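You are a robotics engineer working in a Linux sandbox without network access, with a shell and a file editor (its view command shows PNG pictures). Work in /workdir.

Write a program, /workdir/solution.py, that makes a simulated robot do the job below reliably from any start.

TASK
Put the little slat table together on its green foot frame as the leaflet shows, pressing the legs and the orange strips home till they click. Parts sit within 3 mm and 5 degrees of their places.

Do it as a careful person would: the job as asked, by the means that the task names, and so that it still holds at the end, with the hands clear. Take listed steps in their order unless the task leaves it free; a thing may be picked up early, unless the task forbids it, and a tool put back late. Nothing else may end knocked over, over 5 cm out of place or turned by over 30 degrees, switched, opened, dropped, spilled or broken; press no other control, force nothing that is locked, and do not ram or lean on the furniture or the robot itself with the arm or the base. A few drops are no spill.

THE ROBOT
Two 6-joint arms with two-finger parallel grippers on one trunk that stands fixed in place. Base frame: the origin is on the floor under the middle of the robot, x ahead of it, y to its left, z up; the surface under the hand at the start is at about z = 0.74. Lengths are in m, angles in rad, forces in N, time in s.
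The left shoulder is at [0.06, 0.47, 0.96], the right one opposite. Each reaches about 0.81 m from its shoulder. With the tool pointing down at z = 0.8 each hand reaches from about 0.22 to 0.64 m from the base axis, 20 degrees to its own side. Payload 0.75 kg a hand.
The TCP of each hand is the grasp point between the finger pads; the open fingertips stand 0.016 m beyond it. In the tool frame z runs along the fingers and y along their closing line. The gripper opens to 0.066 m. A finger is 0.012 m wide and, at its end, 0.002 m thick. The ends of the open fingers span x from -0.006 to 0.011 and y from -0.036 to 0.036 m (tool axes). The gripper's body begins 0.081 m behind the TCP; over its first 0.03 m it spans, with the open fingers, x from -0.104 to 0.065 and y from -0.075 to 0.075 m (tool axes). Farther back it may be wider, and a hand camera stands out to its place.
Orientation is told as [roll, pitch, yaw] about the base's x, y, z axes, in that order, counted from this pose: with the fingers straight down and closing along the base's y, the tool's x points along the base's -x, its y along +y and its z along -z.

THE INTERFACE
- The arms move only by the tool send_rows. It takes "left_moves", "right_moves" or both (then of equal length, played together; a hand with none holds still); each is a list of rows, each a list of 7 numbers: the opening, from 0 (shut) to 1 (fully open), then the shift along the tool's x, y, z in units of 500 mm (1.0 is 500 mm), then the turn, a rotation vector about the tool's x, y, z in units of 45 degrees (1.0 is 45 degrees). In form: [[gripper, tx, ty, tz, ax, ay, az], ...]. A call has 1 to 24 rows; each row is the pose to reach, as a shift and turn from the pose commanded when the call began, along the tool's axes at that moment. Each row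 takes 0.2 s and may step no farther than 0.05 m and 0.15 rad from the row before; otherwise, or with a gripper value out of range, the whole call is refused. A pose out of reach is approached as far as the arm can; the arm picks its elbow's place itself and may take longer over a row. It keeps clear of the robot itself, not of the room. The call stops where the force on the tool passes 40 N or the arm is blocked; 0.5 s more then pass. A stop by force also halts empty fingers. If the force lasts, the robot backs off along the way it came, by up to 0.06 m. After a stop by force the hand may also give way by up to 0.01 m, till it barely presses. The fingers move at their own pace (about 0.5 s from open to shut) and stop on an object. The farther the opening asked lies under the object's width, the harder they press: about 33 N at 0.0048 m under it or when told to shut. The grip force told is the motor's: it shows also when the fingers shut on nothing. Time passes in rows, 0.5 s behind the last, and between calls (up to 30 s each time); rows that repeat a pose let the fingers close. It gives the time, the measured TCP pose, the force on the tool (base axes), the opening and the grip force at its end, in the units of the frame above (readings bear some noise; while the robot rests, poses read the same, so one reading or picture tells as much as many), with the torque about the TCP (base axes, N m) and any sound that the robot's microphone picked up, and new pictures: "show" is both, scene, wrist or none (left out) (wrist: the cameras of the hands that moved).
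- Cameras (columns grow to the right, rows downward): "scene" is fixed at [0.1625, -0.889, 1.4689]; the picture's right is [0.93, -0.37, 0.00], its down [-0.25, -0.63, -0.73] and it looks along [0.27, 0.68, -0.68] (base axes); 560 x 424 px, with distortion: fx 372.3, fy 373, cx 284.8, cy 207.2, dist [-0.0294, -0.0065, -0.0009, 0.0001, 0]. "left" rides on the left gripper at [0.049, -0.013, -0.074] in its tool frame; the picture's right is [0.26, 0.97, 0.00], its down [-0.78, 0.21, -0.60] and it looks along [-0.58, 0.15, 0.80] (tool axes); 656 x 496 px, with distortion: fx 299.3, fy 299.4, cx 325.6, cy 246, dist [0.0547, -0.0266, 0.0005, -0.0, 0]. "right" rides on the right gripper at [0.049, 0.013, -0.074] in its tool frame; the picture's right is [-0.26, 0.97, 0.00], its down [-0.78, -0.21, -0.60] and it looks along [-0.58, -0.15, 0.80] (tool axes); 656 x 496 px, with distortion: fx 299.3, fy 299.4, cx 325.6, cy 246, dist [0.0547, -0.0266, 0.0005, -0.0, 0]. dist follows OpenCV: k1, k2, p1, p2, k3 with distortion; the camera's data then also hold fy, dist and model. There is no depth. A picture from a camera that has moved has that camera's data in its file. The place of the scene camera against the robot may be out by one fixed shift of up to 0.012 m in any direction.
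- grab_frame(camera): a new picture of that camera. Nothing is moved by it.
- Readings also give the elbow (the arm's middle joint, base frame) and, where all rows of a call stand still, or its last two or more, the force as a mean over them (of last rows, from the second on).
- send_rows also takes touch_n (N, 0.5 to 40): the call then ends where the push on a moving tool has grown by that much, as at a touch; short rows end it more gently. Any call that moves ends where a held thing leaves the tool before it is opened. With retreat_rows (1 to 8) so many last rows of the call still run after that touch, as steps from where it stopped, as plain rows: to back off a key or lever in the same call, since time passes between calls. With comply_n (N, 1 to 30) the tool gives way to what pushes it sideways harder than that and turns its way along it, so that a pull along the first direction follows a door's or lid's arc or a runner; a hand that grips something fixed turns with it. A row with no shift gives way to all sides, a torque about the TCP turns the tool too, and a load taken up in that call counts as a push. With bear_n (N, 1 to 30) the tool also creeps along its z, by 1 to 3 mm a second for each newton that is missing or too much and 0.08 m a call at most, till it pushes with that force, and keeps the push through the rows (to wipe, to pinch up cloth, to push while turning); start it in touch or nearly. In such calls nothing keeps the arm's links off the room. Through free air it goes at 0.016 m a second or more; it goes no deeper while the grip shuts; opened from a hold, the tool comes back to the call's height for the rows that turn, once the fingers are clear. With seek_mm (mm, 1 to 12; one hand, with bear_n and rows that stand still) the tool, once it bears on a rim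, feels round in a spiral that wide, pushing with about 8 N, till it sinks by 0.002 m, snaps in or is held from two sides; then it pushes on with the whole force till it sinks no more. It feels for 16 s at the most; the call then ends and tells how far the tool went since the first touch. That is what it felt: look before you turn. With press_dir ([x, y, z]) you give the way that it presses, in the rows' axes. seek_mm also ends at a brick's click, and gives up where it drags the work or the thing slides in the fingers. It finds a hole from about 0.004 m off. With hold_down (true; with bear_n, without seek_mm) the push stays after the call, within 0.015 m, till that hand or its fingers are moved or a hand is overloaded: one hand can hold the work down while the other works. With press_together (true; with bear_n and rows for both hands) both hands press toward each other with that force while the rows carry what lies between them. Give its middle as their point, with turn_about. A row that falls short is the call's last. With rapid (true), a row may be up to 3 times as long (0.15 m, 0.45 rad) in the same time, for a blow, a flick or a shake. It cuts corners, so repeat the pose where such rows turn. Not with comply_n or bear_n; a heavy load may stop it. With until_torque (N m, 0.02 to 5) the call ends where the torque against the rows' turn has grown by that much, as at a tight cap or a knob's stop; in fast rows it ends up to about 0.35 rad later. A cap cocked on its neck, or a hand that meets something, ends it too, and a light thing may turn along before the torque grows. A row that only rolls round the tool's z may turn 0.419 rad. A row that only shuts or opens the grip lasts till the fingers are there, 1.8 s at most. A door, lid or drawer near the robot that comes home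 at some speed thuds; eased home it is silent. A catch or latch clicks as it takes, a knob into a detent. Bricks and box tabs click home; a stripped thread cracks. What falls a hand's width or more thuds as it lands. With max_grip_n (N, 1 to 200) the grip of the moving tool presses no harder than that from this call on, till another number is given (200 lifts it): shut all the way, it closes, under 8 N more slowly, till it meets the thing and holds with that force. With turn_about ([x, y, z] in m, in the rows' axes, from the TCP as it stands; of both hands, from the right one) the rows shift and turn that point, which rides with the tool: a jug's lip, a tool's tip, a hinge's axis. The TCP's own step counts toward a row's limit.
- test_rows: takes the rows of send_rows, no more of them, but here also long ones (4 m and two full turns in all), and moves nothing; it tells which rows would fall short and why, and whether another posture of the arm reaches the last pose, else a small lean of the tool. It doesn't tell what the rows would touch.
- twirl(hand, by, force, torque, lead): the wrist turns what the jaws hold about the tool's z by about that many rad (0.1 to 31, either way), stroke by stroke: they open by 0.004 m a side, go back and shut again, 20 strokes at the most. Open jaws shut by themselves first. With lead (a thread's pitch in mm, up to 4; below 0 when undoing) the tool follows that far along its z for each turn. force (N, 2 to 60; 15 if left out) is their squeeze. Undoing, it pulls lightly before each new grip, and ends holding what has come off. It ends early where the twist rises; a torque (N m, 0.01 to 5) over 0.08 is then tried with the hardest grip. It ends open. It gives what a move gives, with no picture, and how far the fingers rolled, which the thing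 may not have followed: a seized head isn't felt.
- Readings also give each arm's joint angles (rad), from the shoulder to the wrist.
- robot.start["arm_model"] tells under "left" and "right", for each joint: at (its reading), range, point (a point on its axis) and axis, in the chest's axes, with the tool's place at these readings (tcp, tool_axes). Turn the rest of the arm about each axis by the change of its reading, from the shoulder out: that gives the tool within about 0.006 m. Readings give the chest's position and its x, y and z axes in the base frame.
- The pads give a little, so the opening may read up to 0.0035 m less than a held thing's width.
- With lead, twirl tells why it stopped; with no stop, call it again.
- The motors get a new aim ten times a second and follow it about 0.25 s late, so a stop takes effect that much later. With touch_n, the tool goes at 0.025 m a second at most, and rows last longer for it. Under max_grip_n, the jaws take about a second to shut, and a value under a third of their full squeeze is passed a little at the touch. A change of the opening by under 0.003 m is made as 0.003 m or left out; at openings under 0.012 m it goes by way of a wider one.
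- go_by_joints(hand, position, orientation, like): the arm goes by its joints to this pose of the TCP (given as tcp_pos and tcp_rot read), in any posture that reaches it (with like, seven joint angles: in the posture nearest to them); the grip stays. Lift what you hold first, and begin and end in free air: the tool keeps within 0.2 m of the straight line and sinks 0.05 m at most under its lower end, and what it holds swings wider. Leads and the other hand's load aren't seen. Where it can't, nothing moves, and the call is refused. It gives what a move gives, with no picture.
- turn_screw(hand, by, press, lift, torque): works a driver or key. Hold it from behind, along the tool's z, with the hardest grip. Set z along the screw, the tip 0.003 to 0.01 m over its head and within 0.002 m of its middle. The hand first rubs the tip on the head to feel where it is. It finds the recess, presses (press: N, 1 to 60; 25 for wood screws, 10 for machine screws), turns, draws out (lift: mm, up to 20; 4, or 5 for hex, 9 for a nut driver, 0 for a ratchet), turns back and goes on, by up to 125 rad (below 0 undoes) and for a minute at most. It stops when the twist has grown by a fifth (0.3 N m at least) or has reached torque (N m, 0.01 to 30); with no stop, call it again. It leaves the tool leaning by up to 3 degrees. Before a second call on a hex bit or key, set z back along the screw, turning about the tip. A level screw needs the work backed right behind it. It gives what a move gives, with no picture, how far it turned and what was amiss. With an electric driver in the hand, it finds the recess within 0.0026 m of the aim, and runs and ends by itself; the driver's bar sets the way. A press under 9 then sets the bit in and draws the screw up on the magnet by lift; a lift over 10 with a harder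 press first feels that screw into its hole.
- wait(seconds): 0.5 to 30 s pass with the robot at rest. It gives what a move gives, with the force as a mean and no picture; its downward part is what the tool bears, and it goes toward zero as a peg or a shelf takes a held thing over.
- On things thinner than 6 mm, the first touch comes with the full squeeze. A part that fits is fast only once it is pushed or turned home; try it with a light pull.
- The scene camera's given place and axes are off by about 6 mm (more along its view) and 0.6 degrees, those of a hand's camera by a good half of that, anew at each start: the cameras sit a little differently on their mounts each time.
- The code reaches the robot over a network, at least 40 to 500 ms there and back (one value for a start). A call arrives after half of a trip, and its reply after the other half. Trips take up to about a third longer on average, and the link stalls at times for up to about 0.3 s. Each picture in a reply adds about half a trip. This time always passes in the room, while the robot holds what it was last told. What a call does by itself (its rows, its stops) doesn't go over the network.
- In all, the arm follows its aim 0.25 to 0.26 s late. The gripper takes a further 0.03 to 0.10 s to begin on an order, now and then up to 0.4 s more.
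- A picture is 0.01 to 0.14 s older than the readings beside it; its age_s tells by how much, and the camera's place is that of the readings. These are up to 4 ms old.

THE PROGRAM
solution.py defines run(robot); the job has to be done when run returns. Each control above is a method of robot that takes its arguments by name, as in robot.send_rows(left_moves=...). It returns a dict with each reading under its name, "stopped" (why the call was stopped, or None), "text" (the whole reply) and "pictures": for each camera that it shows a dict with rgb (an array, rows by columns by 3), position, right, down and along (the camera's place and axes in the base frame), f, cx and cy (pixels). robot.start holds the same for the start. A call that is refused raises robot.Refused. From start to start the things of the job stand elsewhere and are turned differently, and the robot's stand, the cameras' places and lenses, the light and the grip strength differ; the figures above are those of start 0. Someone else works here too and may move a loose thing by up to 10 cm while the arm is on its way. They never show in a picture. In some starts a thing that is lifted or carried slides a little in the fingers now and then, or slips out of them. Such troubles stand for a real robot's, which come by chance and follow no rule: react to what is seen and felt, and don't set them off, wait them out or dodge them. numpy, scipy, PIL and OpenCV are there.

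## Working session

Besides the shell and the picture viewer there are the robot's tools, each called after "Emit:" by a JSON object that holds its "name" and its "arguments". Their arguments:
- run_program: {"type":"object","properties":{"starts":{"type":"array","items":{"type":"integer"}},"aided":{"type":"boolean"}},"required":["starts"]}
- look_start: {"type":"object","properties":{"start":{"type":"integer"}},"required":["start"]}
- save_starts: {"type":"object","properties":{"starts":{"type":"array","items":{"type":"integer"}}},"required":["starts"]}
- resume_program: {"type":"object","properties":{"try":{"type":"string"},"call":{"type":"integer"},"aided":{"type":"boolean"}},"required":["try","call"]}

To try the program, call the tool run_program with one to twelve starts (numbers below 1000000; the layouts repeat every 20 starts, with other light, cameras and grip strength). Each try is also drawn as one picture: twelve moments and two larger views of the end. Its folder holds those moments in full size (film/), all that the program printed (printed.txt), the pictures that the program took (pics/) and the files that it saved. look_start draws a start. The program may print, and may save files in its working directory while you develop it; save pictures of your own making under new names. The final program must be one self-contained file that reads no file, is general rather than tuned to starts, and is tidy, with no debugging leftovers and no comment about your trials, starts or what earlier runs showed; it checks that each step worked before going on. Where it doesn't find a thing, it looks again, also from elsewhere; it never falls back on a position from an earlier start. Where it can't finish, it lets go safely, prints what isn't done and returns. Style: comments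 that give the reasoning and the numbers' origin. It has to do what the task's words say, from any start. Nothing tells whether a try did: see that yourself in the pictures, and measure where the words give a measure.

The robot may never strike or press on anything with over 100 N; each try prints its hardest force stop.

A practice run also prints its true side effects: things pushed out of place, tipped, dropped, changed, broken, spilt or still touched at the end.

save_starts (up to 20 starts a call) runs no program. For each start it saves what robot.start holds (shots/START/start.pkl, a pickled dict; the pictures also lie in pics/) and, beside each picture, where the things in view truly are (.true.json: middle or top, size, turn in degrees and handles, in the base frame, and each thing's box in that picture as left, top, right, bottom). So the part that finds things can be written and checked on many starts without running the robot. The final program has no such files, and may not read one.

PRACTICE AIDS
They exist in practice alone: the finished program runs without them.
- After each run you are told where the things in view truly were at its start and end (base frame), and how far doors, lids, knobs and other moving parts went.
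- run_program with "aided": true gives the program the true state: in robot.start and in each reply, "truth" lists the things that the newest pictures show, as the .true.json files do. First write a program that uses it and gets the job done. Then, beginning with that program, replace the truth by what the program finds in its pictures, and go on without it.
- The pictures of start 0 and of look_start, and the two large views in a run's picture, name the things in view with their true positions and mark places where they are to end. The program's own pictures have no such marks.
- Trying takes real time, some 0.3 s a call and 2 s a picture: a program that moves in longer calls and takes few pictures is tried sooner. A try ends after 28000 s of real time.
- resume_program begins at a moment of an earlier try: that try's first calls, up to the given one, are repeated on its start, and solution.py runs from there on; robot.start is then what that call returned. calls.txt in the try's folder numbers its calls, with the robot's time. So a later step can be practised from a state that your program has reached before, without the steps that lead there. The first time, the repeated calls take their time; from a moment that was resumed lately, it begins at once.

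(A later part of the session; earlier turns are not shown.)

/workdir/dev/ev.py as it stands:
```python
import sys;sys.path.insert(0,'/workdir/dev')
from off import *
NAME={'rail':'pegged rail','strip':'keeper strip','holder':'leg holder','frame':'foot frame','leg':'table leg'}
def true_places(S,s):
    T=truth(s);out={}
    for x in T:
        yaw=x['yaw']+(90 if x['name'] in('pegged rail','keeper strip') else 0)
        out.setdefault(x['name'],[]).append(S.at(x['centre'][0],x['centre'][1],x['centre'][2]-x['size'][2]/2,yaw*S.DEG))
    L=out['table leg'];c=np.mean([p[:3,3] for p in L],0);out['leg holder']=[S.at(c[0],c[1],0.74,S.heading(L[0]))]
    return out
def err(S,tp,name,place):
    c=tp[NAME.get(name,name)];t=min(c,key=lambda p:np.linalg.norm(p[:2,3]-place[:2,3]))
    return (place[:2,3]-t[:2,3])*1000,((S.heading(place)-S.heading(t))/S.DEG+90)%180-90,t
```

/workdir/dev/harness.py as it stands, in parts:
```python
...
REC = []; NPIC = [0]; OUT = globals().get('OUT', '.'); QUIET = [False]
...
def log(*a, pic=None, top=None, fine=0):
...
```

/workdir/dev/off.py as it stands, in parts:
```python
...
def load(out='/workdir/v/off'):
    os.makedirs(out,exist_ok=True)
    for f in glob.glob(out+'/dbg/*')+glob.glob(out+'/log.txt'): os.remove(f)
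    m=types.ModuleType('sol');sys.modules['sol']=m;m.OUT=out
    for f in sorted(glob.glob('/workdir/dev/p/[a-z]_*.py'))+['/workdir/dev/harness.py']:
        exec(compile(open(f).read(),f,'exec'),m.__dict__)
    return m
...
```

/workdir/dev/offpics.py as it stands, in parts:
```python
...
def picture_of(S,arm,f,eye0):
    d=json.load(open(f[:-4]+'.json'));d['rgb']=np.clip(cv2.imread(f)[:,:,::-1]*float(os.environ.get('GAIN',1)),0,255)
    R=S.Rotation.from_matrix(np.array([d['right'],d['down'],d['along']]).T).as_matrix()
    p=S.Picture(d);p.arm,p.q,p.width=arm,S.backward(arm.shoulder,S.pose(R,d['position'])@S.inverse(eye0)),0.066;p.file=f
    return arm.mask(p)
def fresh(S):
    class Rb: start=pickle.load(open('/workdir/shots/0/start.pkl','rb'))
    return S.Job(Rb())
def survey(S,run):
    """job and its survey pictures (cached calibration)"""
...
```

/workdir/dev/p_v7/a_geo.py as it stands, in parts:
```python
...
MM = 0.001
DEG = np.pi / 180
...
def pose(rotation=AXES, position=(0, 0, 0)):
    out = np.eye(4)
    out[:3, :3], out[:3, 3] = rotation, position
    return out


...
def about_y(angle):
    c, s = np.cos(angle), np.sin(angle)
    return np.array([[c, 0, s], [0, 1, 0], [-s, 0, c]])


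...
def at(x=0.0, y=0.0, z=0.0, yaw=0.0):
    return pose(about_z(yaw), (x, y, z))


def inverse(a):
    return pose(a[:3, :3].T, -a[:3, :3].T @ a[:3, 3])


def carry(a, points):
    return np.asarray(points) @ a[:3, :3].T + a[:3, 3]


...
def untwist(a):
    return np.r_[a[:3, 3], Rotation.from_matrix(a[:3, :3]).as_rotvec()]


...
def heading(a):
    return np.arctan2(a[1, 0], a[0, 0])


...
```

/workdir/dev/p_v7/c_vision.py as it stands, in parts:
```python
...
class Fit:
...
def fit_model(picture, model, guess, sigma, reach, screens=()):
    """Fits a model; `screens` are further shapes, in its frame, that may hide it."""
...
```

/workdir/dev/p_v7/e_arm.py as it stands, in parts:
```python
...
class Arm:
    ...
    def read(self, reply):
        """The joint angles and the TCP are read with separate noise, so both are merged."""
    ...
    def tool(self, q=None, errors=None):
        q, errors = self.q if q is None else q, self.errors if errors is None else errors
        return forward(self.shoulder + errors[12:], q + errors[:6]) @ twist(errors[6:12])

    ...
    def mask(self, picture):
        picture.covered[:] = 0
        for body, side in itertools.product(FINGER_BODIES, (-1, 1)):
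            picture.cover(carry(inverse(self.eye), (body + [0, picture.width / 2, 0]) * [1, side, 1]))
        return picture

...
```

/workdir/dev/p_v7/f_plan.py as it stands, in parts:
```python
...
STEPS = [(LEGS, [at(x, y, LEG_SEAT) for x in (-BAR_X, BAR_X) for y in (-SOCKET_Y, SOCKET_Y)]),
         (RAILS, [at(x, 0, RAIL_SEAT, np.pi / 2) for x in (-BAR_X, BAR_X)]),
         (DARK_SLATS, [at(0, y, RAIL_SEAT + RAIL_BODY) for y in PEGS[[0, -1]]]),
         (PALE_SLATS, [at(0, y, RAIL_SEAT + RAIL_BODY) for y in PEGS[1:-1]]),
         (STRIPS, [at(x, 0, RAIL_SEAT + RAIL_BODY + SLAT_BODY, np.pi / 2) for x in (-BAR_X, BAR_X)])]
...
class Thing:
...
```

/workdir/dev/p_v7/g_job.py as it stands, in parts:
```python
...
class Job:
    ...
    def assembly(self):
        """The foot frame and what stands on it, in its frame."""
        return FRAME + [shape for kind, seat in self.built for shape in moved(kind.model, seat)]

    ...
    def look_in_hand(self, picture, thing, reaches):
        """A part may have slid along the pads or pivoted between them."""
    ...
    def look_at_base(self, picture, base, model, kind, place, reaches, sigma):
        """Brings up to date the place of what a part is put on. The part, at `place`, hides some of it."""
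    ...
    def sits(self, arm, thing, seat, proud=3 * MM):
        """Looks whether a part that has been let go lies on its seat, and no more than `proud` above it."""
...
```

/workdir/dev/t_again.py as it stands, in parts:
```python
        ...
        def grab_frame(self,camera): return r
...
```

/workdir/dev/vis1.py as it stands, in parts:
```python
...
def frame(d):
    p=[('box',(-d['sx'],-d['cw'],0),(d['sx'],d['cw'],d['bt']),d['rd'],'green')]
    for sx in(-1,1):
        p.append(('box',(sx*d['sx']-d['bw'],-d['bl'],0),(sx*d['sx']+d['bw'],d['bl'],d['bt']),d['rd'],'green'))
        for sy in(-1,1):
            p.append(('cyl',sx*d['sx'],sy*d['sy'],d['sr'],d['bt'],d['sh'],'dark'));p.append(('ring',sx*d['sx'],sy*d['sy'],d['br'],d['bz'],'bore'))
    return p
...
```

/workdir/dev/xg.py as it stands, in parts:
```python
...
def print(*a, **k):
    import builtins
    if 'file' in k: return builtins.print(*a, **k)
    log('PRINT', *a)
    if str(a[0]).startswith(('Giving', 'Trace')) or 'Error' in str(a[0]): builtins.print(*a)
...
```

View /workdir/v/m.png

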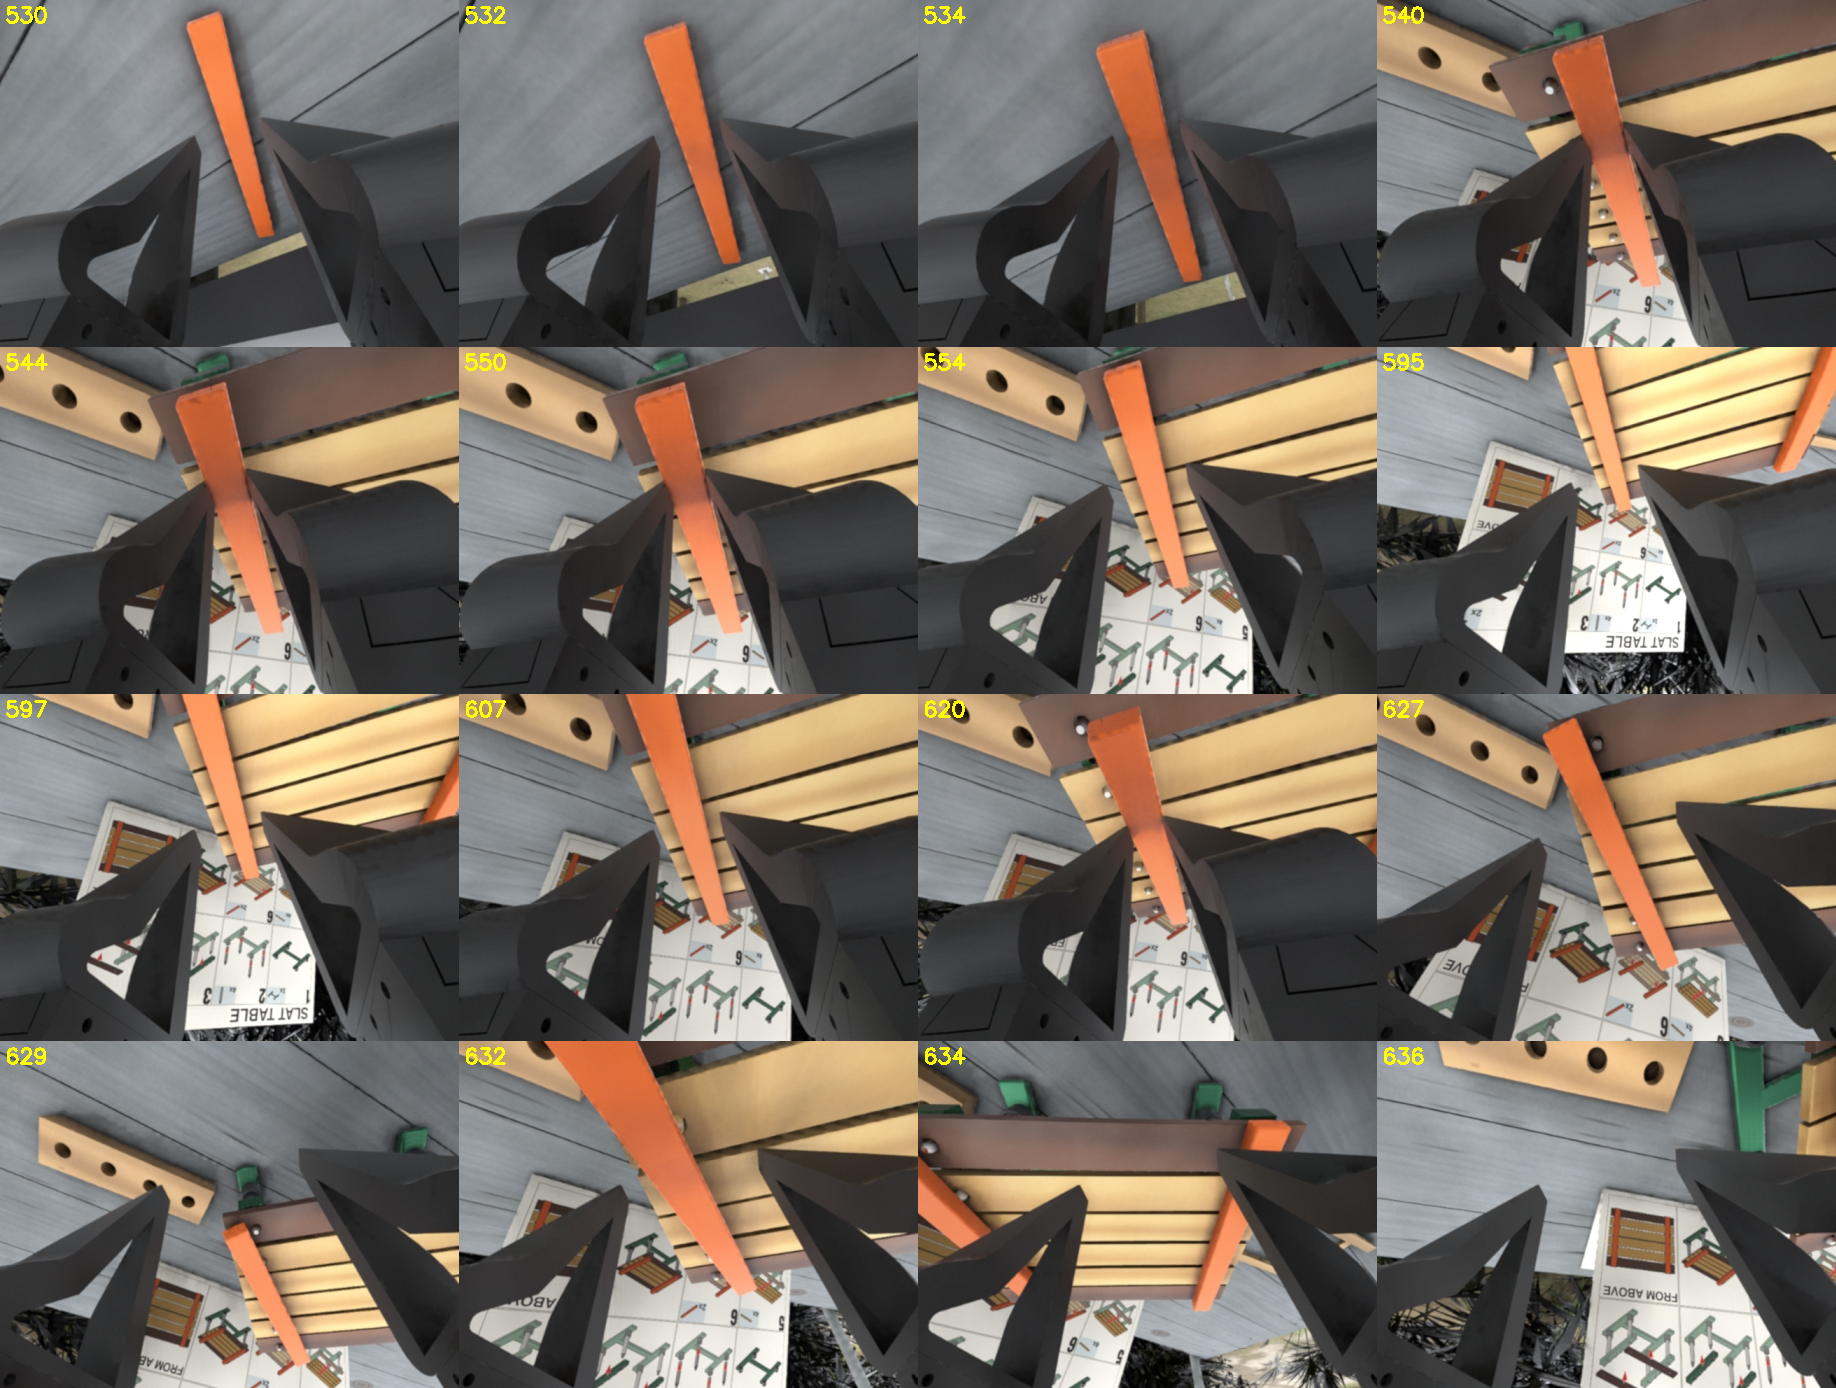

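```bash
cd /workdir; cat > solution.py <<'E'
def run(robot):
    r = robot.grab_frame(camera="scene")
    for src in (robot.start, r):
        T = src.get("truth") or []
        for x in (T if isinstance(T, list) else T.get("things", [])):
            if any(n in x["name"] for n in ("strip", "rail", "frame")):
                print(x["name"], x["centre"], x.get("yaw"), x.get("size"))
        print({k: src.get(k) for k in ("right_tcp_pos", "right_tcp_rot", "right_ft_force", "stopped")})
E
sed -n '/def press(/,/^class\|^def /p' dev/p/e_arm.py; sed -n '/def call/,/def tool/p' dev/p/e_arm.py
```

```text
    def press(self, point, forces):
        """Presses straight down at a point of the tool's frame, harder and harder till something
        snaps. Aiming deeper would not do: the soft joints would push as much sideways. So each
        joint's command leads by just the torque that the force takes of it."""
        start = self.q
        leads = -jacobian(lambda q: self.tool(q) @ at(*point), start)[2] / STIFFNESS
        for force in forces:
            if self.force[2] > 34:  # at 40 N the robot would stop
                break
            caught = self.snapped  # after the snap, one more push seats the part fully
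            stop = self.command([start - self.sag + force * leads + self.band * np.tanh(force * leads / 0.01)], 0.012)
            log("push", force, gap(self.tool(start), self.tool())[:3] * 1000, self.force)
            if stop or caught:
                break
        self.drive([self.q], 0.003, free=False)

    def line(self, start, goal, pace=0.03):
        size = gap(start, goal)
        count = int(np.ceil(max(np.linalg.norm(size[:3]) / (0.95 * pace), np.linalg.norm(size[3:]) / 0.12, 1)))
        tools = np.array([between(start, goal, k / count) for k in range(1, count + 1)])
        # High up and far out the arm cannot hold the tool upright: it is drawn in toward the shoulder.
        for tool in tools:
            inward = (self.shoulder - tool[:3, 3]) * [1, 1, 0]
            for _ in range(40):
                if self.joints_for(tool)[2] > JOINT_LOW[2] - 0.02:
                    break
                tool[:3, 3] += 2 * MM * inward / np.linalg.norm(inward)
        return list(self.joints_for(tools))

    def glide(self, *goals, pace=0.03, free=True):
        """Straight lines through the goals."""
        stations = [self.tool(), *goals]
        self.drive([q for a, b in zip(stations, goals) for q in self.line(a, b, pace)], pace, free)

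    def travel(self, goal, held=None):
        """Up to cruising height, across by the joints, and down to the goal. What is held stays level."""
        def raised(tool):
            hanging = 0 if held is None else 0.17 * abs((tool @ held)[2, 0])  # of a slanting bar's far end
            return at(z=max(0, CRUISE + hanging - tool[2, 3])) @ tool

        if not self.aim_known:
            self.glide(raised(self.tool()))
            self.learn_aim()
        up = self.line(self.tool(), raised(self.tool()))
        down = self.line(goal, raised(goal))[::-1] + [self.joints_for(goal)]
        across = []
        for q in np.linspace(up[-1], down[0], 2 + int(np.abs(down[0] - up[-1]).max() / 0.3))[1:-1]:
            middle = self.tool(q)
            if held is not None and self.joints_for(levelled(middle @ held) @ inverse(held))[4] < JOINT_HIGH[4]:
                middle = levelled(middle @ held) @ inverse(held)
            across.append(self.line(middle, raised(middle))[-1])
        self.drive(up + across + down)

    def grip(self, opening):
        self.opening = float(np.clip(opening, 0, OPENING))
        self.play([self.aim])

    def holds(self, width):
        """The pads give, so the opening reads about 1 mm under the width."""
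        return abs(self.width - width + 1 * MM) < 3 * MM

    def miss(self, goal, held=np.eye(4)):
        """How far the goal lies from the frame `held` (given in the tool's), along the goal's axes."""
        return along_axes(goal) @ gap(self.tool() @ held, goal)

    def nudge(self, goal, held, tolerance, free=True):
        """One small step toward the goal. The big joints step unevenly, so each is left held by its
        friction unless moving it promises to do better than the wrist alone can."""
        slopes = along_axes(goal) @ jacobian(lambda q: self.tool(q) @ held, self.q) / tolerance[:, None]
        miss = self.miss(goal, held) / tolerance
        choices = []
        for big in itertools.product((False, True), repeat=3):
            moving = np.array(big + (True,) * 3)
            step = np.zeros(6)
            step[moving] = np.linalg.lstsq(slopes[:, moving], miss, rcond=None)[0]
            spread = ((slopes[:, :3] * SCATTER * big) ** 2).sum()
            choices.append((((miss - slopes @ step) ** 2).sum() + spread, moving, step))
        _, moving, step = min(choices, key=lambda choice: choice[0])
        wanted = self.q + step / max(1, np.abs(step).max() / 0.08)
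        self.drive([wanted], 0.01, free)
        log("  nudge", moving[:3] * 1, "step", step * 1000, "err", (self.q - wanted) * 1000, "miss", self.miss(goal, held) * 1000, fine=1)

    def settle(self, goal, tolerance, held=np.eye(4), tries=8):
        """Nudges, in free air, till the miss is within the tolerance (m and rad, along the goal's axes)."""
        if self.spare(goal @ inverse(held)) < -0.02:
            raise Trouble(f"the {self.side} arm does not reach that far")
        for _ in range(tries):
            if (np.abs(self.miss(goal, held)) < tolerance).all():
                return
            self.nudge(goal, held, tolerance)
            if self.force[2] > 20:  # friction alone shows as up to 15 N
                raise Trouble(f"the {self.side} hand has met something")


def calibrate(arms, sightings):
    def call(self, control, **arguments):
        try:
            self.read(getattr(self.robot, control)(**arguments))
        except self.robot.Refused as refusal:
            raise Trouble(f"the robot refused a move: {refusal}") from refusal

    def play(self, aims):
        """Sends aims as rows. Returns why the robot stopped, if it did."""
        for first in range(0, len(aims), 24):
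            batch = aims[first:first + 24]
            scale = np.array([0.5] * 3 + [np.pi / 4] * 3)
            rows = [[self.opening / OPENING, *map(float, untwist(inverse(self.aim) @ aim) / scale)] for aim in batch]
            self.call("send_rows", **{f"{self.side}_moves": rows}, show="none")
            self.aim = batch[-1]
            if self.reply["stopped"] or "out of reach" in self.reply["text"]:
                # The robot has put its aim about where the tool is, without telling exactly where.
                self.aim, self.aim_known = forward(self.shoulder, self.q), False
                return self.reply["stopped"] or "out of reach"
        return None

    def learn_aim(self):
        """Makes the robot's aim known again by giving it outright. Only for free air."""
        turn = Rotation.from_matrix(self.aim[:3, :3] @ FINGERS_DOWN).as_euler("xyz")
        self.call("go_by_joints", hand=self.side, position=self.aim[:3, 3].tolist(), orientation=turn.tolist(),
                  like=list(self.reply[f"{self.side}_joint angles"]))
        self.aim_known = not self.reply["stopped"]

    def command(self, goals, pace):
        """Goes through joint commands in rows of at most `pace` m and 0.13 rad."""
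        previous, aims = backward(self.shoulder, self.aim), []
        for goal in goals:
            fine = [forward(self.shoulder, q) for q in np.linspace(previous, goal, 9)]
            size = np.array([untwist(inverse(a) @ b) for a, b in zip(fine, fine[1:])]) * 8
            count = int(np.ceil(max(np.linalg.norm(size[:, :3], axis=1).max() / pace,
                                    np.linalg.norm(size[:, 3:], axis=1).max() / 0.13, 1)))
            aims += [forward(self.shoulder, q) for q in np.linspace(previous, goal, count + 1)[1:]]
            previous = goal
        return self.play(aims)

    def drive(self, waypoints, pace=0.03, free=True):
        """Goes through joint angles, as they will read. Each command leads by the band of friction on
        the side toward which the joint moves. A move through free air teaches band and sag."""
        ways = np.tanh(np.diff([self.q, *waypoints], axis=0) / 0.0015)
        stop = self.command(waypoints - self.sag + self.band * ways, pace)
        log("  drive", self.side, len(waypoints), self.q, (self.q - backward(self.shoulder, self.aim)) * 1000, ways[-1], fine=2)
        if stop:
            raise Trouble(f"the {self.side} arm stopped: {stop}")
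        if free:
            error = np.clip(self.q - waypoints[-1], -0.012, 0.012) * np.abs(ways[-1]) * [1, 1, 1, 0.5, 0.5, 0.7]
            self.sag += 0.35 * error
            self.band = np.clip(self.band - 0.2 * error * ways[-1], 0.4 * PLAY, 2 * PLAY)

    def press(self, point, forces):
        """Presses straight down at a point of the tool's frame, harder and harder till something
        snaps. Aiming deeper would not do: the soft joints would push as much sideways. So each
        joint's command leads by just the torque that the force takes of it."""
        start = self.q
        leads = -jacobian(lambda q: self.tool(q) @ at(*point), start)[2] / STIFFNESS
        for force in forces:
            if self.force[2] > 34:  # at 40 N the robot would stop
                break
            caught = self.snapped  # after the snap, one more push seats the part fully
            stop = self.command([start - self.sag + force * leads + self.band * np.tanh(force * leads / 0.01)], 0.012)
            log("push", force, gap(self.tool(start), self.tool())[:3] * 1000, self.force)
            if stop or caught:
                break
        self.drive([self.q], 0.003, free=False)

    def line(self, start, goal, pace=0.03):
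        size = gap(start, goal)
        count = int(np.ceil(max(np.linalg.norm(size[:3]) / (0.95 * pace), np.linalg.norm(size[3:]) / 0.12, 1)))
        tools = np.array([between(start, goal, k / count) for k in range(1, count + 1)])
        # High up and far out the arm cannot hold the tool upright: it is drawn in toward the shoulder.
        for tool in tools:
            inward = (self.shoulder - tool[:3, 3]) * [1, 1, 0]
            for _ in range(40):
                if self.joints_for(tool)[2] > JOINT_LOW[2] - 0.02:
                    break
                tool[:3, 3] += 2 * MM * inward / np.linalg.norm(inward)
        return list(self.joints_for(tools))

    def glide(self, *goals, pace=0.03, free=True):
        """Straight lines through the goals."""
        stations = [self.tool(), *goals]
        self.drive([q for a, b in zip(stations, goals) for q in self.line(a, b, pace)], pace, free)

    def travel(self, goal, held=None):
        """Up to cruising height, across by the joints, and down to the goal. What is held stays level."""
        def raised(tool):
            hanging = 0 if held is None else 0.17 * abs((tool @ held)[2, 0])  # of a slanting bar's far end
            return at(z=max(0, CRUISE + hanging - tool[2, 3])) @ tool

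        if not self.aim_known:
            self.glide(raised(self.tool()))
            self.learn_aim()
        up = self.line(self.tool(), raised(self.tool()))
        down = self.line(goal, raised(goal))[::-1] + [self.joints_for(goal)]
        across = []
        for q in np.linspace(up[-1], down[0], 2 + int(np.abs(down[0] - up[-1]).max() / 0.3))[1:-1]:
            middle = self.tool(q)
            if held is not None and self.joints_for(levelled(middle @ held) @ inverse(held))[4] < JOINT_HIGH[4]:
                middle = levelled(middle @ held) @ inverse(held)
            across.append(self.line(middle, raised(middle))[-1])
        self.drive(up + across + down)

    def grip(self, opening):
        self.opening = float(np.clip(opening, 0, OPENING))
        self.play([self.aim])

    def holds(self, width):
        """The pads give, so the opening reads about 1 mm under the width."""
        return abs(self.width - width + 1 * MM) < 3 * MM

    def miss(self, goal, held=np.eye(4)):
        """How far the goal lies from the frame `held` (given in the tool's), along the goal's axes."""
        return along_axes(goal) @ gap(self.tool() @ held, goal)

    def nudge(self, goal, held, tolerance, free=True):
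        """One small step toward the goal. The big joints step unevenly, so each is left held by its
        friction unless moving it promises to do better than the wrist alone can."""
        slopes = along_axes(goal) @ jacobian(lambda q: self.tool(q) @ held, self.q) / tolerance[:, None]
        miss = self.miss(goal, held) / tolerance
        choices = []
        for big in itertools.product((False, True), repeat=3):
            moving = np.array(big + (True,) * 3)
            step = np.zeros(6)
            step[moving] = np.linalg.lstsq(slopes[:, moving], miss, rcond=None)[0]
            spread = ((slopes[:, :3] * SCATTER * big) ** 2).sum()
            choices.append((((miss - slopes @ step) ** 2).sum() + spread, moving, step))
        _, moving, step = min(choices, key=lambda choice: choice[0])
        wanted = self.q + step / max(1, np.abs(step).max() / 0.08)
        self.drive([wanted], 0.01, free)
        log("  nudge", moving[:3] * 1, "step", step * 1000, "err", (self.q - wanted) * 1000, "miss", self.miss(goal, held) * 1000, fine=1)

    def settle(self, goal, tolerance, held=np.eye(4), tries=8):
        """Nudges, in free air, till the miss is within the tolerance (m and rad, along the goal's axes)."""
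        if self.spare(goal @ inverse(held)) < -0.02:
            raise Trouble(f"the {self.side} arm does not reach that far")
        for _ in range(tries):
            if (np.abs(self.miss(goal, held)) < tolerance).all():
                return
            self.nudge(goal, held, tolerance)
            if self.force[2] > 20:  # friction alone shows as up to 15 N
                raise Trouble(f"the {self.side} hand has met something")


def calibrate(arms, sightings):
    """Adjusts the arms' errors and the things' places to sightings (arm, picture, fit, thing).
    The things lie level at known heights."""
    pictures = list(dict.fromkeys(picture for _, picture, _, _ in sightings))
    things = list(dict.fromkeys(thing for *_, thing in sightings))
    # Unknowns and their spreads. Joint zeros are off by a few degrees, the tool and the shoulder by
    # millimetres, each picture has a small error of its own, and a thing may be anywhere.
    of_arm = [0.015] * 3 + [0.04] * 3 + [1.5 * MM] * 3 + [0.004] * 3 + [8 * MM, 3 * MM, 2 * MM]
    spreads = [(arm, of_arm) for arm in arms]
    spreads += [(picture, [0.3 * MM] * 3 + [0.002] * 3) for picture in pictures]
    spreads += [(thing, [1.0] * 3) for thing in things]
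    ends = np.cumsum([len(spread) for _, spread in spreads])
    columns = {key: slice(end - len(spread), end) for (key, spread), end in zip(spreads, ends)}
    prior = np.concatenate([spread for _, spread in spreads]) ** -2
    floor = np.diag([0.3 * MM, 0.3 * MM, 1 * MM, 0.02, 0.006, 0.002]) ** 2  # what the models' errors leave of a fit

    slopes, roots = np.zeros((len(sightings), 6, ends[-1])), []
    for slope, (arm, picture, fit, thing) in zip(slopes, sightings):
        by_errors = jacobian(lambda errors: arm.tool(picture.q, errors) @ arm.eye @ fit.pose, arm.errors)
        slope[:, columns[arm]] = along_axes(thing.place) @ by_errors
        slope[:, columns[picture]] = slope[:, columns[arm]][:, 6:12]
        slope[:, columns[thing]] = -np.eye(6)[:, [0, 1, 5]]
        roots.append(np.linalg.cholesky(np.linalg.inv(np.linalg.inv(fit.information + np.eye(6)) + floor)).T)
    slopes, trust = roots @ slopes, np.ones(len(sightings))
    for _ in range(6):
        misses = np.array([root @ untwist(inverse(thing.place) @ arm.camera(picture) @ fit.pose)
                           for root, (arm, picture, fit, thing) in zip(roots, sightings)])
        weighted, pull = (slopes * trust[:, None, None]).reshape(-1, ends[-1]), np.zeros(ends[-1])
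        pull[:15 * len(arms)] = np.concatenate([arm.errors for arm in arms])
        step = -np.linalg.solve(weighted.T @ slopes.reshape(-1, ends[-1]) + np.diag(prior),
                                weighted.T @ misses.ravel() + prior * pull)
        for arm in arms:
            arm.errors = arm.errors + step[columns[arm]]
        for thing in things:
            x, y, yaw = step[columns[thing]]
            thing.place = thing.place @ at(x, y, 0, yaw)
        off = np.linalg.norm(misses + slopes @ step, axis=1)
        trust = 1 / (1 + (off / 3) ** 2)  # a sighting over three standard deviations off counts little
```

Emit:
{"name": "resume_program", "arguments": {"try": "046_start915", "call": 507, "aided": true}}

```text
start 915: the program ran to its end; ended at 730 s after 1 calls; force stops 0; side effects: none; picture: runs/047_start915/film.png
truly, at the start (base frame, m): foot frame middle [0.456, -0.009, 0.757], turned -177.0 degrees; pegged rail middle [0.245, -0.082, 0.754], turned 37.0 degrees; pegged rail middle [0.557, -0.321, 0.754], turned -3.0 degrees; dark slat middle [0.341, 0.371, 0.756], turned 13.0 degrees; pale slat middle [0.33, 0.42, 0.756], turned 13.0 degrees; pale slat middle [0.352, 0.322, 0.756], turned 13.0 degrees; pale slat middle [0.363, 0.273, 0.756], turned 13.0 degrees; pale slat middle [0.385, 0.176, 0.756], turned 13.0 degrees; dark slat middle [0.374, 0.225, 0.756], turned 13.0 degrees; table leg middle [0.488, -0.181, 0.797], turned -88.0 degrees; table leg middle [0.489, -0.231, 0.797], turned -88.0 degrees; table leg middle [0.49, -0.281, 0.797], turned -88.0 degrees; table leg middle [0.492, -0.331, 0.797], turned -88.0 degrees; keeper strip middle [0.323, -0.221, 0.746], turned -83.0 degrees; keeper strip middle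 [0.281, -0.384, 0.746], turned -113.0 degrees; slat rest middle [0.357, 0.298, 0.746], turned -77.0 degrees
truly, at the end (base frame, m): foot frame middle [0.432, 0.001, 0.757], turned 130.0 degrees; pegged rail middle [0.37, 0.074, 0.856], turned -50.0 degrees; pegged rail middle [0.493, -0.071, 0.856], turned -50.0 degrees; dark slat middle [0.496, 0.056, 0.861], turned -50.0 degrees; pale slat middle [0.419, -0.009, 0.861], turned -50.0 degrees; pale slat middle [0.471, 0.035, 0.861], turned -50.0 degrees; pale slat middle [0.393, -0.031, 0.861], turned -50.0 degrees; pale slat middle [0.444, 0.012, 0.861], turned -50.0 degrees; dark slat middle [0.366, -0.053, 0.861], turned -50.0 degrees; table leg middle [0.422, 0.117, 0.803], turned -20.0 degrees; table leg middle [0.545, -0.028, 0.803], turned -37.0 degrees; table leg middle [0.441, -0.115, 0.803], turned -81.0 degrees; table leg middle [0.318, 0.03, 0.803], turned -64.0 degrees; keeper strip middle [0.37, 0.074, 0.871], turned -50.0 degrees; keeper strip middle [0.496, -0.07, 0.874], turned 130.0 degrees; leg holder middle [0.489, -0.257, 0.753], turned -88.0 degrees
foot frame [0.432, 0.001, 0.757] 130.0 [0.216, 0.2, 0.034]
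pegged rail [0.37, 0.074, 0.856] -50.0 [0.022, 0.204, 0.028]
pegged rail [0.493, -0.071, 0.856] -50.0 [0.022, 0.204, 0.028]
keeper strip [0.37, 0.074, 0.871] -50.0 [0.018, 0.204, 0.012]
keeper strip [0.496, -0.07, 0.874] 130.0 [0.018, 0.204, 0.012]
{'right_tcp_pos': [0.4514, -0.1075, 0.9289], 'right_tcp_rot': [0.032, -0.094, 0.642], 'right_ft_force': [2.7, 2.5, -2.0], 'stopped': None}
foot frame [0.432, 0.001, 0.757] 130.0 [0.216, 0.2, 0.034]
pegged rail [0.37, 0.074, 0.856] -50.0 [0.022, 0.204, 0.028]
pegged rail [0.493, -0.071, 0.856] -50.0 [0.022, 0.204, 0.028]
keeper strip [0.37, 0.074, 0.871] -50.0 [0.018, 0.204, 0.012]
keeper strip [0.496, -0.07, 0.874] 130.0 [0.018, 0.204, 0.012]
{'right_tcp_pos': None, 'right_tcp_rot': None, 'right_ft_force': None, 'stopped': None}
```

Emit:
{"name": "resume_program", "arguments": {"try": "046_start915", "call": 547, "aided": true}}

```text
start 915: the program ran to its end; ended at 789 s after 1 calls; force stops 0; side effects: none; picture: runs/048_start915/film.png
truly, at the start (base frame, m): foot frame middle [0.456, -0.009, 0.757], turned -177.0 degrees; pegged rail middle [0.245, -0.082, 0.754], turned 37.0 degrees; pegged rail middle [0.557, -0.321, 0.754], turned -3.0 degrees; dark slat middle [0.341, 0.371, 0.756], turned 13.0 degrees; pale slat middle [0.33, 0.42, 0.756], turned 13.0 degrees; pale slat middle [0.352, 0.322, 0.756], turned 13.0 degrees; pale slat middle [0.363, 0.273, 0.756], turned 13.0 degrees; pale slat middle [0.385, 0.176, 0.756], turned 13.0 degrees; dark slat middle [0.374, 0.225, 0.756], turned 13.0 degrees; table leg middle [0.488, -0.181, 0.797], turned -88.0 degrees; table leg middle [0.489, -0.231, 0.797], turned -88.0 degrees; table leg middle [0.49, -0.281, 0.797], turned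 -88.0 degrees; table leg middle [0.492, -0.331, 0.797], turned -88.0 degrees; keeper strip middle [0.323, -0.221, 0.746], turned -83.0 degrees; keeper strip middle [0.281, -0.384, 0.746], turned -113.0 degrees; slat rest middle [0.357, 0.298, 0.746], turned -77.0 degrees
truly, at the end (base frame, m): foot frame middle [0.432, 0.001, 0.757], turned 130.0 degrees; pegged rail middle [0.37, 0.074, 0.856], turned -50.0 degrees; pegged rail middle [0.493, -0.072, 0.856], turned -50.0 degrees; dark slat middle [0.496, 0.055, 0.861], turned -50.0 degrees; pale slat middle [0.418, -0.01, 0.861], turned -51.0 degrees; pale slat middle [0.471, 0.034, 0.861], turned -50.0 degrees; pale slat middle [0.392, -0.032, 0.861], turned -50.0 degrees; pale slat middle [0.444, 0.011, 0.861], turned -50.0 degrees; dark slat middle [0.366, -0.053, 0.861], turned -51.0 degrees; table leg middle [0.545, -0.028, 0.803], turned -37.0 degrees; table leg middle [0.441, -0.116, 0.803], turned -81.0 degrees; table leg middle [0.318, 0.03, 0.803], turned -64.0 degrees; keeper strip middle [0.37, 0.074, 0.871], turned -50.0 degrees; keeper strip middle [0.495, -0.071, 0.874], turned 130.0 degrees; leg holder middle [0.489, -0.257, 0.753], turned -88.0 degrees; slat rest middle [0.357, 0.298, 0.746], turned -77.0 degrees
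foot frame [0.432, 0.001, 0.757] 130.0 [0.216, 0.2, 0.034]
pegged rail [0.37, 0.074, 0.856] -50.0 [0.022, 0.204, 0.028]
pegged rail [0.493, -0.072, 0.856] -50.0 [0.022, 0.204, 0.028]
keeper strip [0.37, 0.074, 0.871] -50.0 [0.018, 0.204, 0.012]
keeper strip [0.495, -0.071, 0.874] 130.0 [0.018, 0.204, 0.012]
{'right_tcp_pos': [0.4596, -0.1, 1.0025], 'right_tcp_rot': [0.039, -0.248, 0.63], 'right_ft_force': [2.0, 1.7, 0.5], 'stopped': None}
foot frame [0.432, 0.001, 0.757] 130.0 [0.216, 0.2, 0.034]
pegged rail [0.37, 0.074, 0.856] -50.0 [0.022, 0.204, 0.028]
pegged rail [0.493, -0.072, 0.856] -50.0 [0.022, 0.204, 0.028]
keeper strip [0.37, 0.074, 0.871] -50.0 [0.018, 0.204, 0.012]
keeper strip [0.495, -0.071, 0.874] 130.0 [0.018, 0.204, 0.012]
{'right_tcp_pos': None, 'right_tcp_rot': None, 'right_ft_force': None, 'stopped': None}
```

```bash
cd /workdir; cp dev/final_v7.py solution.py
```

```text
(no output)
```

```bash
cd /workdir; cat dev/off.py; sed -n 1,58p dev/harness.py; cat > dev/t_907.py <<'E'
import sys,time;sys.path.insert(0,'/workdir/dev')
from offpics import *
S=load('/workdir/v/off0');np.set_printoptions(precision=1,suppress=True);at=S.at;DEG=S.DEG;MM=S.MM
S.REC.append(('grab_frame',0,0))
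def pic_of(job,side,run,n,width):
    arm=getattr(job,side);pic=picture_of(S,arm,f'/workdir/runs/{run}/pics/{n:03d}_{side}.png',getattr(fresh(S),side).eye);pic.width=width;return arm.mask(pic)
run='046_start907';job,_=survey(S,run);arm=job.left
F=at(.38,-.106,S.TABLE,-60*DEG)
seats=S.STEPS[3][1];seat=min(seats,key=lambda s:np.linalg.norm((F@s)[:2,3]-[.395,-.096]))
for s in seats: S.log((F@s)[:3,3]*1000)
for seat in seats[1:3]:
  job.built=[(k,s) for k,ss in S.STEPS[:4] for s in ss if s is not seat]
  for n in (508,520):
    job.frame.place=F;pic=pic_of(job,'left',run,n,.05)
    try:
        job.look_at_base(pic,job.frame,job.assembly(),S.PALE_SLATS,F@seat,(8,24),S.LYING)
        for turn in (0,np.pi):
            th=S.Thing(S.PALE_SLATS,job.frame.place@seat);arm.grip=lambda *a:None;arm.picture=lambda:pic
            S.log(n,job.sits(arm,th,seat@at(yaw=turn)))
    except S.Trouble as e: S.log(e)
print(open('/workdir/v/off0/log.txt').read())
E
python dev/t_907.py
```

```text
"""offline helpers: load all parts + harness as a module, replay a record"""
import sys,types,glob,pickle,os,json
import numpy as np,cv2
def load(out='/workdir/v/off'):
    os.makedirs(out,exist_ok=True)
    for f in glob.glob(out+'/dbg/*')+glob.glob(out+'/log.txt'): os.remove(f)
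    m=types.ModuleType('sol');sys.modules['sol']=m;m.OUT=out
    for f in sorted(glob.glob('/workdir/dev/p/[a-z]_*.py'))+['/workdir/dev/harness.py']:
        exec(compile(open(f).read(),f,'exec'),m.__dict__)
    return m
def replay(S,run,upto=10**9):
    S.REC.clear()
    rec=pickle.load(open(f'/workdir/runs/{run}/rec.pkl','rb'))
    return S.Recorder(None,rec,min(upto,len(rec['calls'])))
def truth(s):
    allt={}
    for c in ['scene','left','right']:
        for x in json.load(open(f'/workdir/shots/{s%20}/pics/000_{c}.true.json'))['things']:
            allt[(x['name'],tuple(x['centre']))]=x
    return list(allt.values())
def tile(ims,cols,out):
    ims=list(ims)
    while len(ims)%cols: ims.append(ims[0]*0)
    cv2.imwrite(out,np.vstack([np.hstack(ims[i:i+cols]) for i in range(0,len(ims),cols)]))
# ---- development harness (not part of the final program)
import pickle, os, time, traceback
np.set_printoptions(precision=3, formatter={'float': lambda v: '%.1f' % v}, suppress=True, linewidth=200)
REC = []; NPIC = [0]; OUT = globals().get('OUT', '.'); QUIET = [False]
def _overlay(pic, fits, sc=1.5):
    im = cv2.resize(np.clip(pic.rgb[:, :, ::-1], 0, 255).astype(np.uint8), None, fx=sc, fy=sc, interpolation=cv2.INTER_CUBIC)
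    cv2.drawContours(im, cv2.findContours(cv2.resize(pic.covered, None, fx=sc, fy=sc, interpolation=cv2.INTER_NEAREST), cv2.RETR_LIST, cv2.CHAIN_APPROX_NONE)[0], -1, (255, 200, 0), 1)
    for f in fits:
        if f is None or len(f.points) == 0: continue
        for u, ok in zip(pic.project(carry(f.pose, f.points)), f.found):
            cv2.circle(im, tuple(np.round(((u + .5) * sc - .5) * 8).astype(int)), 9, (255, 0, 255) if ok else (0, 255, 255), -1, cv2.LINE_AA, 3)
    return im
def log(*a, pic=None, top=None, fine=0):
    if fine == 2:
        with open(OUT + '/drive.pkl', 'ab') as f: pickle.dump(a, f)
        return
    tag = ''
    if pic is not None or top is not None:
        NPIC[0] += 1; tag = f'[{NPIC[0]:03d}]'; os.makedirs(OUT + '/dbg', exist_ok=True)
        im = _overlay(pic[0], pic[1:]) if pic is not None else cv2.resize(np.clip(top.rgb[::-1, ::-1, ::-1], 0, 255).astype(np.uint8), None, fx=2, fy=2)
        cv2.imwrite(f'{OUT}/dbg/{NPIC[0]:03d}.jpg', im)
        if pic is not None:
            P = pic[0]
            with open(f'{OUT}/dbg/{NPIC[0]:03d}.pkl', 'wb') as f: pickle.dump(dict(what=a[:2], call=max(i for i, r in enumerate(REC) if r and r[0] == 'grab_frame'), covered=np.packbits(P.covered), camera=P.arm.camera(P), eye=P.arm.eye, width=P.width, poses=[x.pose for x in pic[1:]], args=[_plain(getattr(x, 'args', None)) for x in pic[1:]]), f)
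    with open(OUT + '/log.txt', 'a') as f: print(f'#{len(REC)}', *a, tag, file=f)
class Recorder:
    """Records all replies; the first ones may come from an earlier record."""
    def __init__(self, robot, earlier=None, upto=0):
        self.robot, self.earlier, self.upto = robot, earlier, upto
        self.start = earlier['start'] if earlier else robot.start
        self.Refused = getattr(robot, 'Refused', Exception)
    def __getattr__(self, name):
        def call(**kw):
            if self.earlier and len(REC) < self.upto:
                n, k, r = self.earlier['calls'][len(REC)]
                assert n == name, (len(REC), n, name)
            else:
                r = getattr(self.robot, name)(**kw)
            REC.append((name, kw, r))
            if r.get('stopped'): log('STOPPED', r['stopped'][:200])
            snd = [l for l in r['text'].split('\n') if 'sound' in l.lower() or 'heard' in l.lower()]
            if snd: log('SOUND', snd)
            return r
        return call
class _P(pickle.Pickler):
    def persistent_id(self, o):
        if isinstance(o, Recorder) or o is ROBOT[0]: return '@robot'
        for i, (_, seats) in enumerate(STEPS):
            for j, seat in enumerate(seats):
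                if o is seat: return f'@seat {i} {j}'
        if isinstance(o, (type, Kind)) or callable(o):
            for k, v in globals().items():
                if v is o and k not in ('np', 'cv2'): return k
class _U(pickle.Unpickler):
    def persistent_load(self, k): return ROBOT[0] if k == '@robot' else STEPS[int(k.split()[1])][1][int(k.split()[2])] if k.startswith('@seat') else globals()[k]
ROBOT = [0]
def checkpoint(job):
    os.makedirs(OUT + '/ck', exist_ok=True); log('CHECKPOINT')
#1 [ 335.8 -131.5  856.6] 
#1 [ 365.3 -114.5  856.6] 
#1 [394.7 -97.5 856.6] 
#1 [424.2 -80.5 856.6] 
#1 table 799 [54.4 79.3 48.2 22.2] [ 5.8  0.2  4.   6.8  2.9 -4.5] [001]
#1 table 798 [54.4 78.7 48.9 22.2] [-0.1  0.1  0.   0.9  0.5  0.2] [002]
#1 sits pale slat 194 [69.3 94.2 44.4  0. ] [-0.2 -0.1  0.1 -0.2 -0.6  0.1] [003]
#1 508 True 
#1 table 798 [54.3 78.9 48.5 22.2] [-0.   0.  -0.   0.2  0.1  0. ] [004]
#1 sits pale slat 194 [69.3 94.2 44.4  0. ] [0.2 0.6 0.1 0.2 0.1 0.1] [005]
#1 508 True 
#1 table 779 [58.5 76.8 46.7 42.9] [ 4.6  0.3  2.5  8.9  4.1 -4.9] [006]
#1 table 779 [56.2 76.6 47.4 28.6] [-0.   0.2 -0.   1.8  0.4  0.2] [007]
#1 sits pale slat 196 [68.9 93.  44.8  0. ] [-0.1 -0.2  0.5 -0.1 -0.5  0.3] [008]
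#1 520 True 
#1 table 779 [56.3 77.2 47.  28.6] [-0.   0.  -0.   0.4  0.1  0.1] [009]
#1 sits pale slat 196 [68.9 93.  44.8  0. ] [0.1 0.5 0.3 0.1 0.2 0.5] [010]
#1 520 True 
#1 table 807 [54.1 77.4 45.4 25. ] [ 5.8 -0.3  4.2  2.2  1.9 -6.2] [011]
#1 table 807 [54.5 77.3 46.6 25. ] [ 0.  -0.1  0.1 -0.6  0.   0. ] [012]
#1 sits pale slat 179 [86.4 88.4 84.4  0. ] [-0.1 -0.3 -0.6 -0.1 -0.3 -0.2] [013]
#1 508 True 
#1 table 807 [54.6 76.9 47.  25. ] [ 0.  -0.   0.  -0.2  0.   0. ] [014]
#1 sits pale slat 179 [86.4 88.4 84.4  0. ] [ 0.1  0.3 -0.2  0.1  0.3 -0.6] [015]
#1 508 True 
#1 table 790 [54.2 74.6 42.2 20. ] [ 4.6 -0.6  2.9  0.5  4.4 -5.7] [016]
#1 table 790 [56.1 74.4 41.8 40. ] [-0.  -0.1  0.1 -0.5  0.2  0.1] [017]
#1 sits pale slat 179 [86.1 87.7 84.4  0. ] [-0.1 -0.3 -0.5 -0.1 -0.3 -0.2] [018]
#1 520 True 
#1 table 790 [56.4 74.6 42.2 40. ] [ 0.  -0.   0.  -0.2 -0.   0. ] [019]
#1 sits pale slat 179 [86.1 87.7 84.4  0. ] [ 0.1  0.3 -0.3  0.1  0.3 -0.5] [020]
#1 520 True 
```

```bash
cd /workdir; cat > dev/t_907b.py <<'E'
import sys,time;sys.path.insert(0,'/workdir/dev')
from offpics import *
S=load('/workdir/v/off0');np.set_printoptions(precision=1,suppress=True);at=S.at;DEG=S.DEG;MM=S.MM
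S.REC.append(('grab_frame',0,0))
def pic_of(job,side,run,n,width):
    arm=getattr(job,side);pic=picture_of(S,arm,f'/workdir/runs/{run}/pics/{n:03d}_{side}.png',getattr(fresh(S),side).eye);pic.width=width;arm.q=pic.q;arm.width=width;return arm.mask(pic)
def find_held(arm,pic,kind):
    c=[S.fit_model(pic,kind.model,S.inverse(arm.eye)@S.inverse(h),S.LOOSE/2,24) for h,c in kind.holds if c<S.DETOUR]
    f=max(c,key=S.Fit.evidence);held=arm.eye@f.pose
    return S.pose(S.about_y(np.arctan2(held[0,2],held[2,2])),held[:3,3]*[1,0,1])
def chain(job,side,run,kind,seat,nums,last):
    arm=getattr(job,side);th=S.Thing(kind);b=job.frame
    b.place=at(*b.place[:2,3],S.TABLE,S.heading(b.place))
    for i,n in enumerate(nums):
        pic=pic_of(job,side,run,n,kind.width-MM);S.log('--',n)
        if i==0:
            th.held=find_held(arm,pic,kind)
            if (arm.tool()@th.held)[:3,0]@(b.place@seat)[:3,0]<0: seat=seat@at(yaw=np.pi)
        job.look_in_hand(pic,th,(3,10,32))
        job.look_at_base(pic,b,job.assembly(),kind,arm.tool()@th.held,*(((8,24),S.LYING) if i==0 else ((4,12),S.JUST_SEEN)))
        S.log('   holes',(S.carry(S.inverse(b.place@seat@at(z=kind.entry))@arm.tool()@th.held,kind.holes)-kind.holes).ravel()*1000,'frame',S.untwist(b.place)*1000)
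    for n in last:
        pic=pic_of(job,side,run,n,kind.width+.02);arm.grip=lambda *a:None;arm.picture=lambda:pic;th.place=b.place@seat
        S.log('--',n,job.sits(arm,th,seat,8*MM if kind is S.STRIPS else 3*MM),'frame',S.untwist(b.place)*1000)
if __name__=='__main__':
    run='046_start907';job,_=survey(S,run);arm=job.left
    F=at(.38,-.106,S.TABLE,-60*DEG)@at(5.8*MM,0,0,-.005);seats=S.STEPS[3][1]
    job.frame.place=F
    seat=seats[2];job.built=[(k,s) for k,ss in S.STEPS[:4] for s in ss if s is not seat]
    chain(job,'left',run,S.PALE_SLATS,seat,(470,477,490,493,495,501,504),(508,520))
    print(open('/workdir/v/off0/log.txt').read())
E
python dev/t_907b.py
```

```text
#1 -- 470 
#1 in hand pale slat 157 [81.5 78.9 84.2  0. ] [-0.   0.1  0.   0.7 -0.   2.6] [001]
#1 table 533 [53.3 68.9 49.8 41.2] [-0.1 -0.7  2.2 -0.4  4.7  2.6] [002]
#1    holes [ -3.6 -25.3   9.8  -3.7 -23.9   6.5] frame [  382.3  -111.3   742.2     2.1     4.4 -1049.6] 
#1 -- 477 
#1 in hand pale slat 156 [87.1 79.5 94.7  0. ] [ 0.  -0.1  0.3 -0.   2.1  0.4] [003]
#1 table 478 [56.3 63.6 49.1  0. ] [ 0.4  0.2  0.  -0.2 -0.9  0.8] [004]
#1    holes [ 1.  -0.5  3.9  1.  -0.4  5. ] frame [  382.6  -111.5   742.2     1.4     3.8 -1048.8] 
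#1 -- 490 
#1 in hand pale slat 156 [85.8 79.5 92.1  0. ] [  0.   -0.    0.   -0.6 -17.8  -0.6] [005]
#1 table 504 [55.7 63.2 48.2  0. ] [-0.1  0.2  0.2  3.6  0.9 -1.1] [006]
#1    holes [ 1.4 -0.1 -4.3  1.3 -0.1 -1. ] frame [  382.8  -111.4   742.4     5.2     2.7 -1049.9] 
#1 -- 493 
#1 in hand pale slat 151 [89.2 84.4 93.9  0. ] [  0.    0.    0.1  -0.1 -13.9  -0.3] [007]
#1 table 512 [68.6 73.7 63.6  0. ] [ 0.1  0.  -0.3 -1.  -1.2  0.7] [008]
#1    holes [ 0.7  0.1 -6.8  0.6 -0.1 -2.3] frame [  382.8  -111.4   742.1     3.6     2.2 -1049.2] 
#1 -- 495 
#1 in hand pale slat 151 [81.8 78.7 84.8  0. ] [-0.   0.  -0.  -0.3  0.1 -0.1] [009]
#1 table 472 [58.3 68.5 48.   0. ] [ 0.5  0.4  0.6  1.8  0.8 -4.8] [010]
#1    holes [ 0.5 -0.1  4.3  0.5 -0.1  4.4] frame [  383.4  -111.7   742.7     5.7     1.9 -1054. ] 
#1 -- 501 
#1 in hand pale slat 151 [80.3 78.7 81.8  0. ] [  0.   -0.   -0.1  -0.4 -15.5  -1.8] [011]
#1 table 504 [57.3 64.6 50.   0. ] [ 0.1 -0.6 -0.1  0.1  0.5 -0. ] [012]
#1    holes [ 0.9  0.2 -4.6  0.9 -0.  -1.8] frame [  383.   -112.    742.6     6.1     2.3 -1054. ] 
#1 -- 504 
#1 in hand pale slat 151 [81.2 92.6 69.7  0. ] [-0.   0.1  0.1  1.6 -4.1  0.2] [013]
#1 table 552 [54.5 70.9 56.9 22.2] [ 0.2  0.3 -0.2 -0.4 -2.3  2.8] [014]
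#1    holes [ -1.   -0.2 -13.1  -1.   -0.6 -13.1] frame [  383.3  -112.1   742.4     4.5     0.4 -1051.2] 
#1 table 813 [57.2 79.  51.6 25. ] [-0.5  0.1  1.6  0.1  0.3 -0.7] [015]
#1 sits pale slat 179 [86.4 88.4 84.4  0. ] [-0.7 -0.1 -0.4 -0.7 -0.4  0.2] [016]
#1 -- 508 True frame [  383.1  -111.5   743.9     4.8     0.6 -1052. ] 
#1 table 795 [56.5 75.3 45.5 33.3] [-1.3 -0.2 -1.2 -0.9  3.1  0.3] [017]
#1 sits pale slat 179 [86.1 87.7 84.4  0. ] [-0.7 -0.2 -0.5 -0.7 -0.4  0.1] [018]
#1 -- 520 True frame [  382.3  -110.5   742.8     5.7     3.9 -1051.6] 
```

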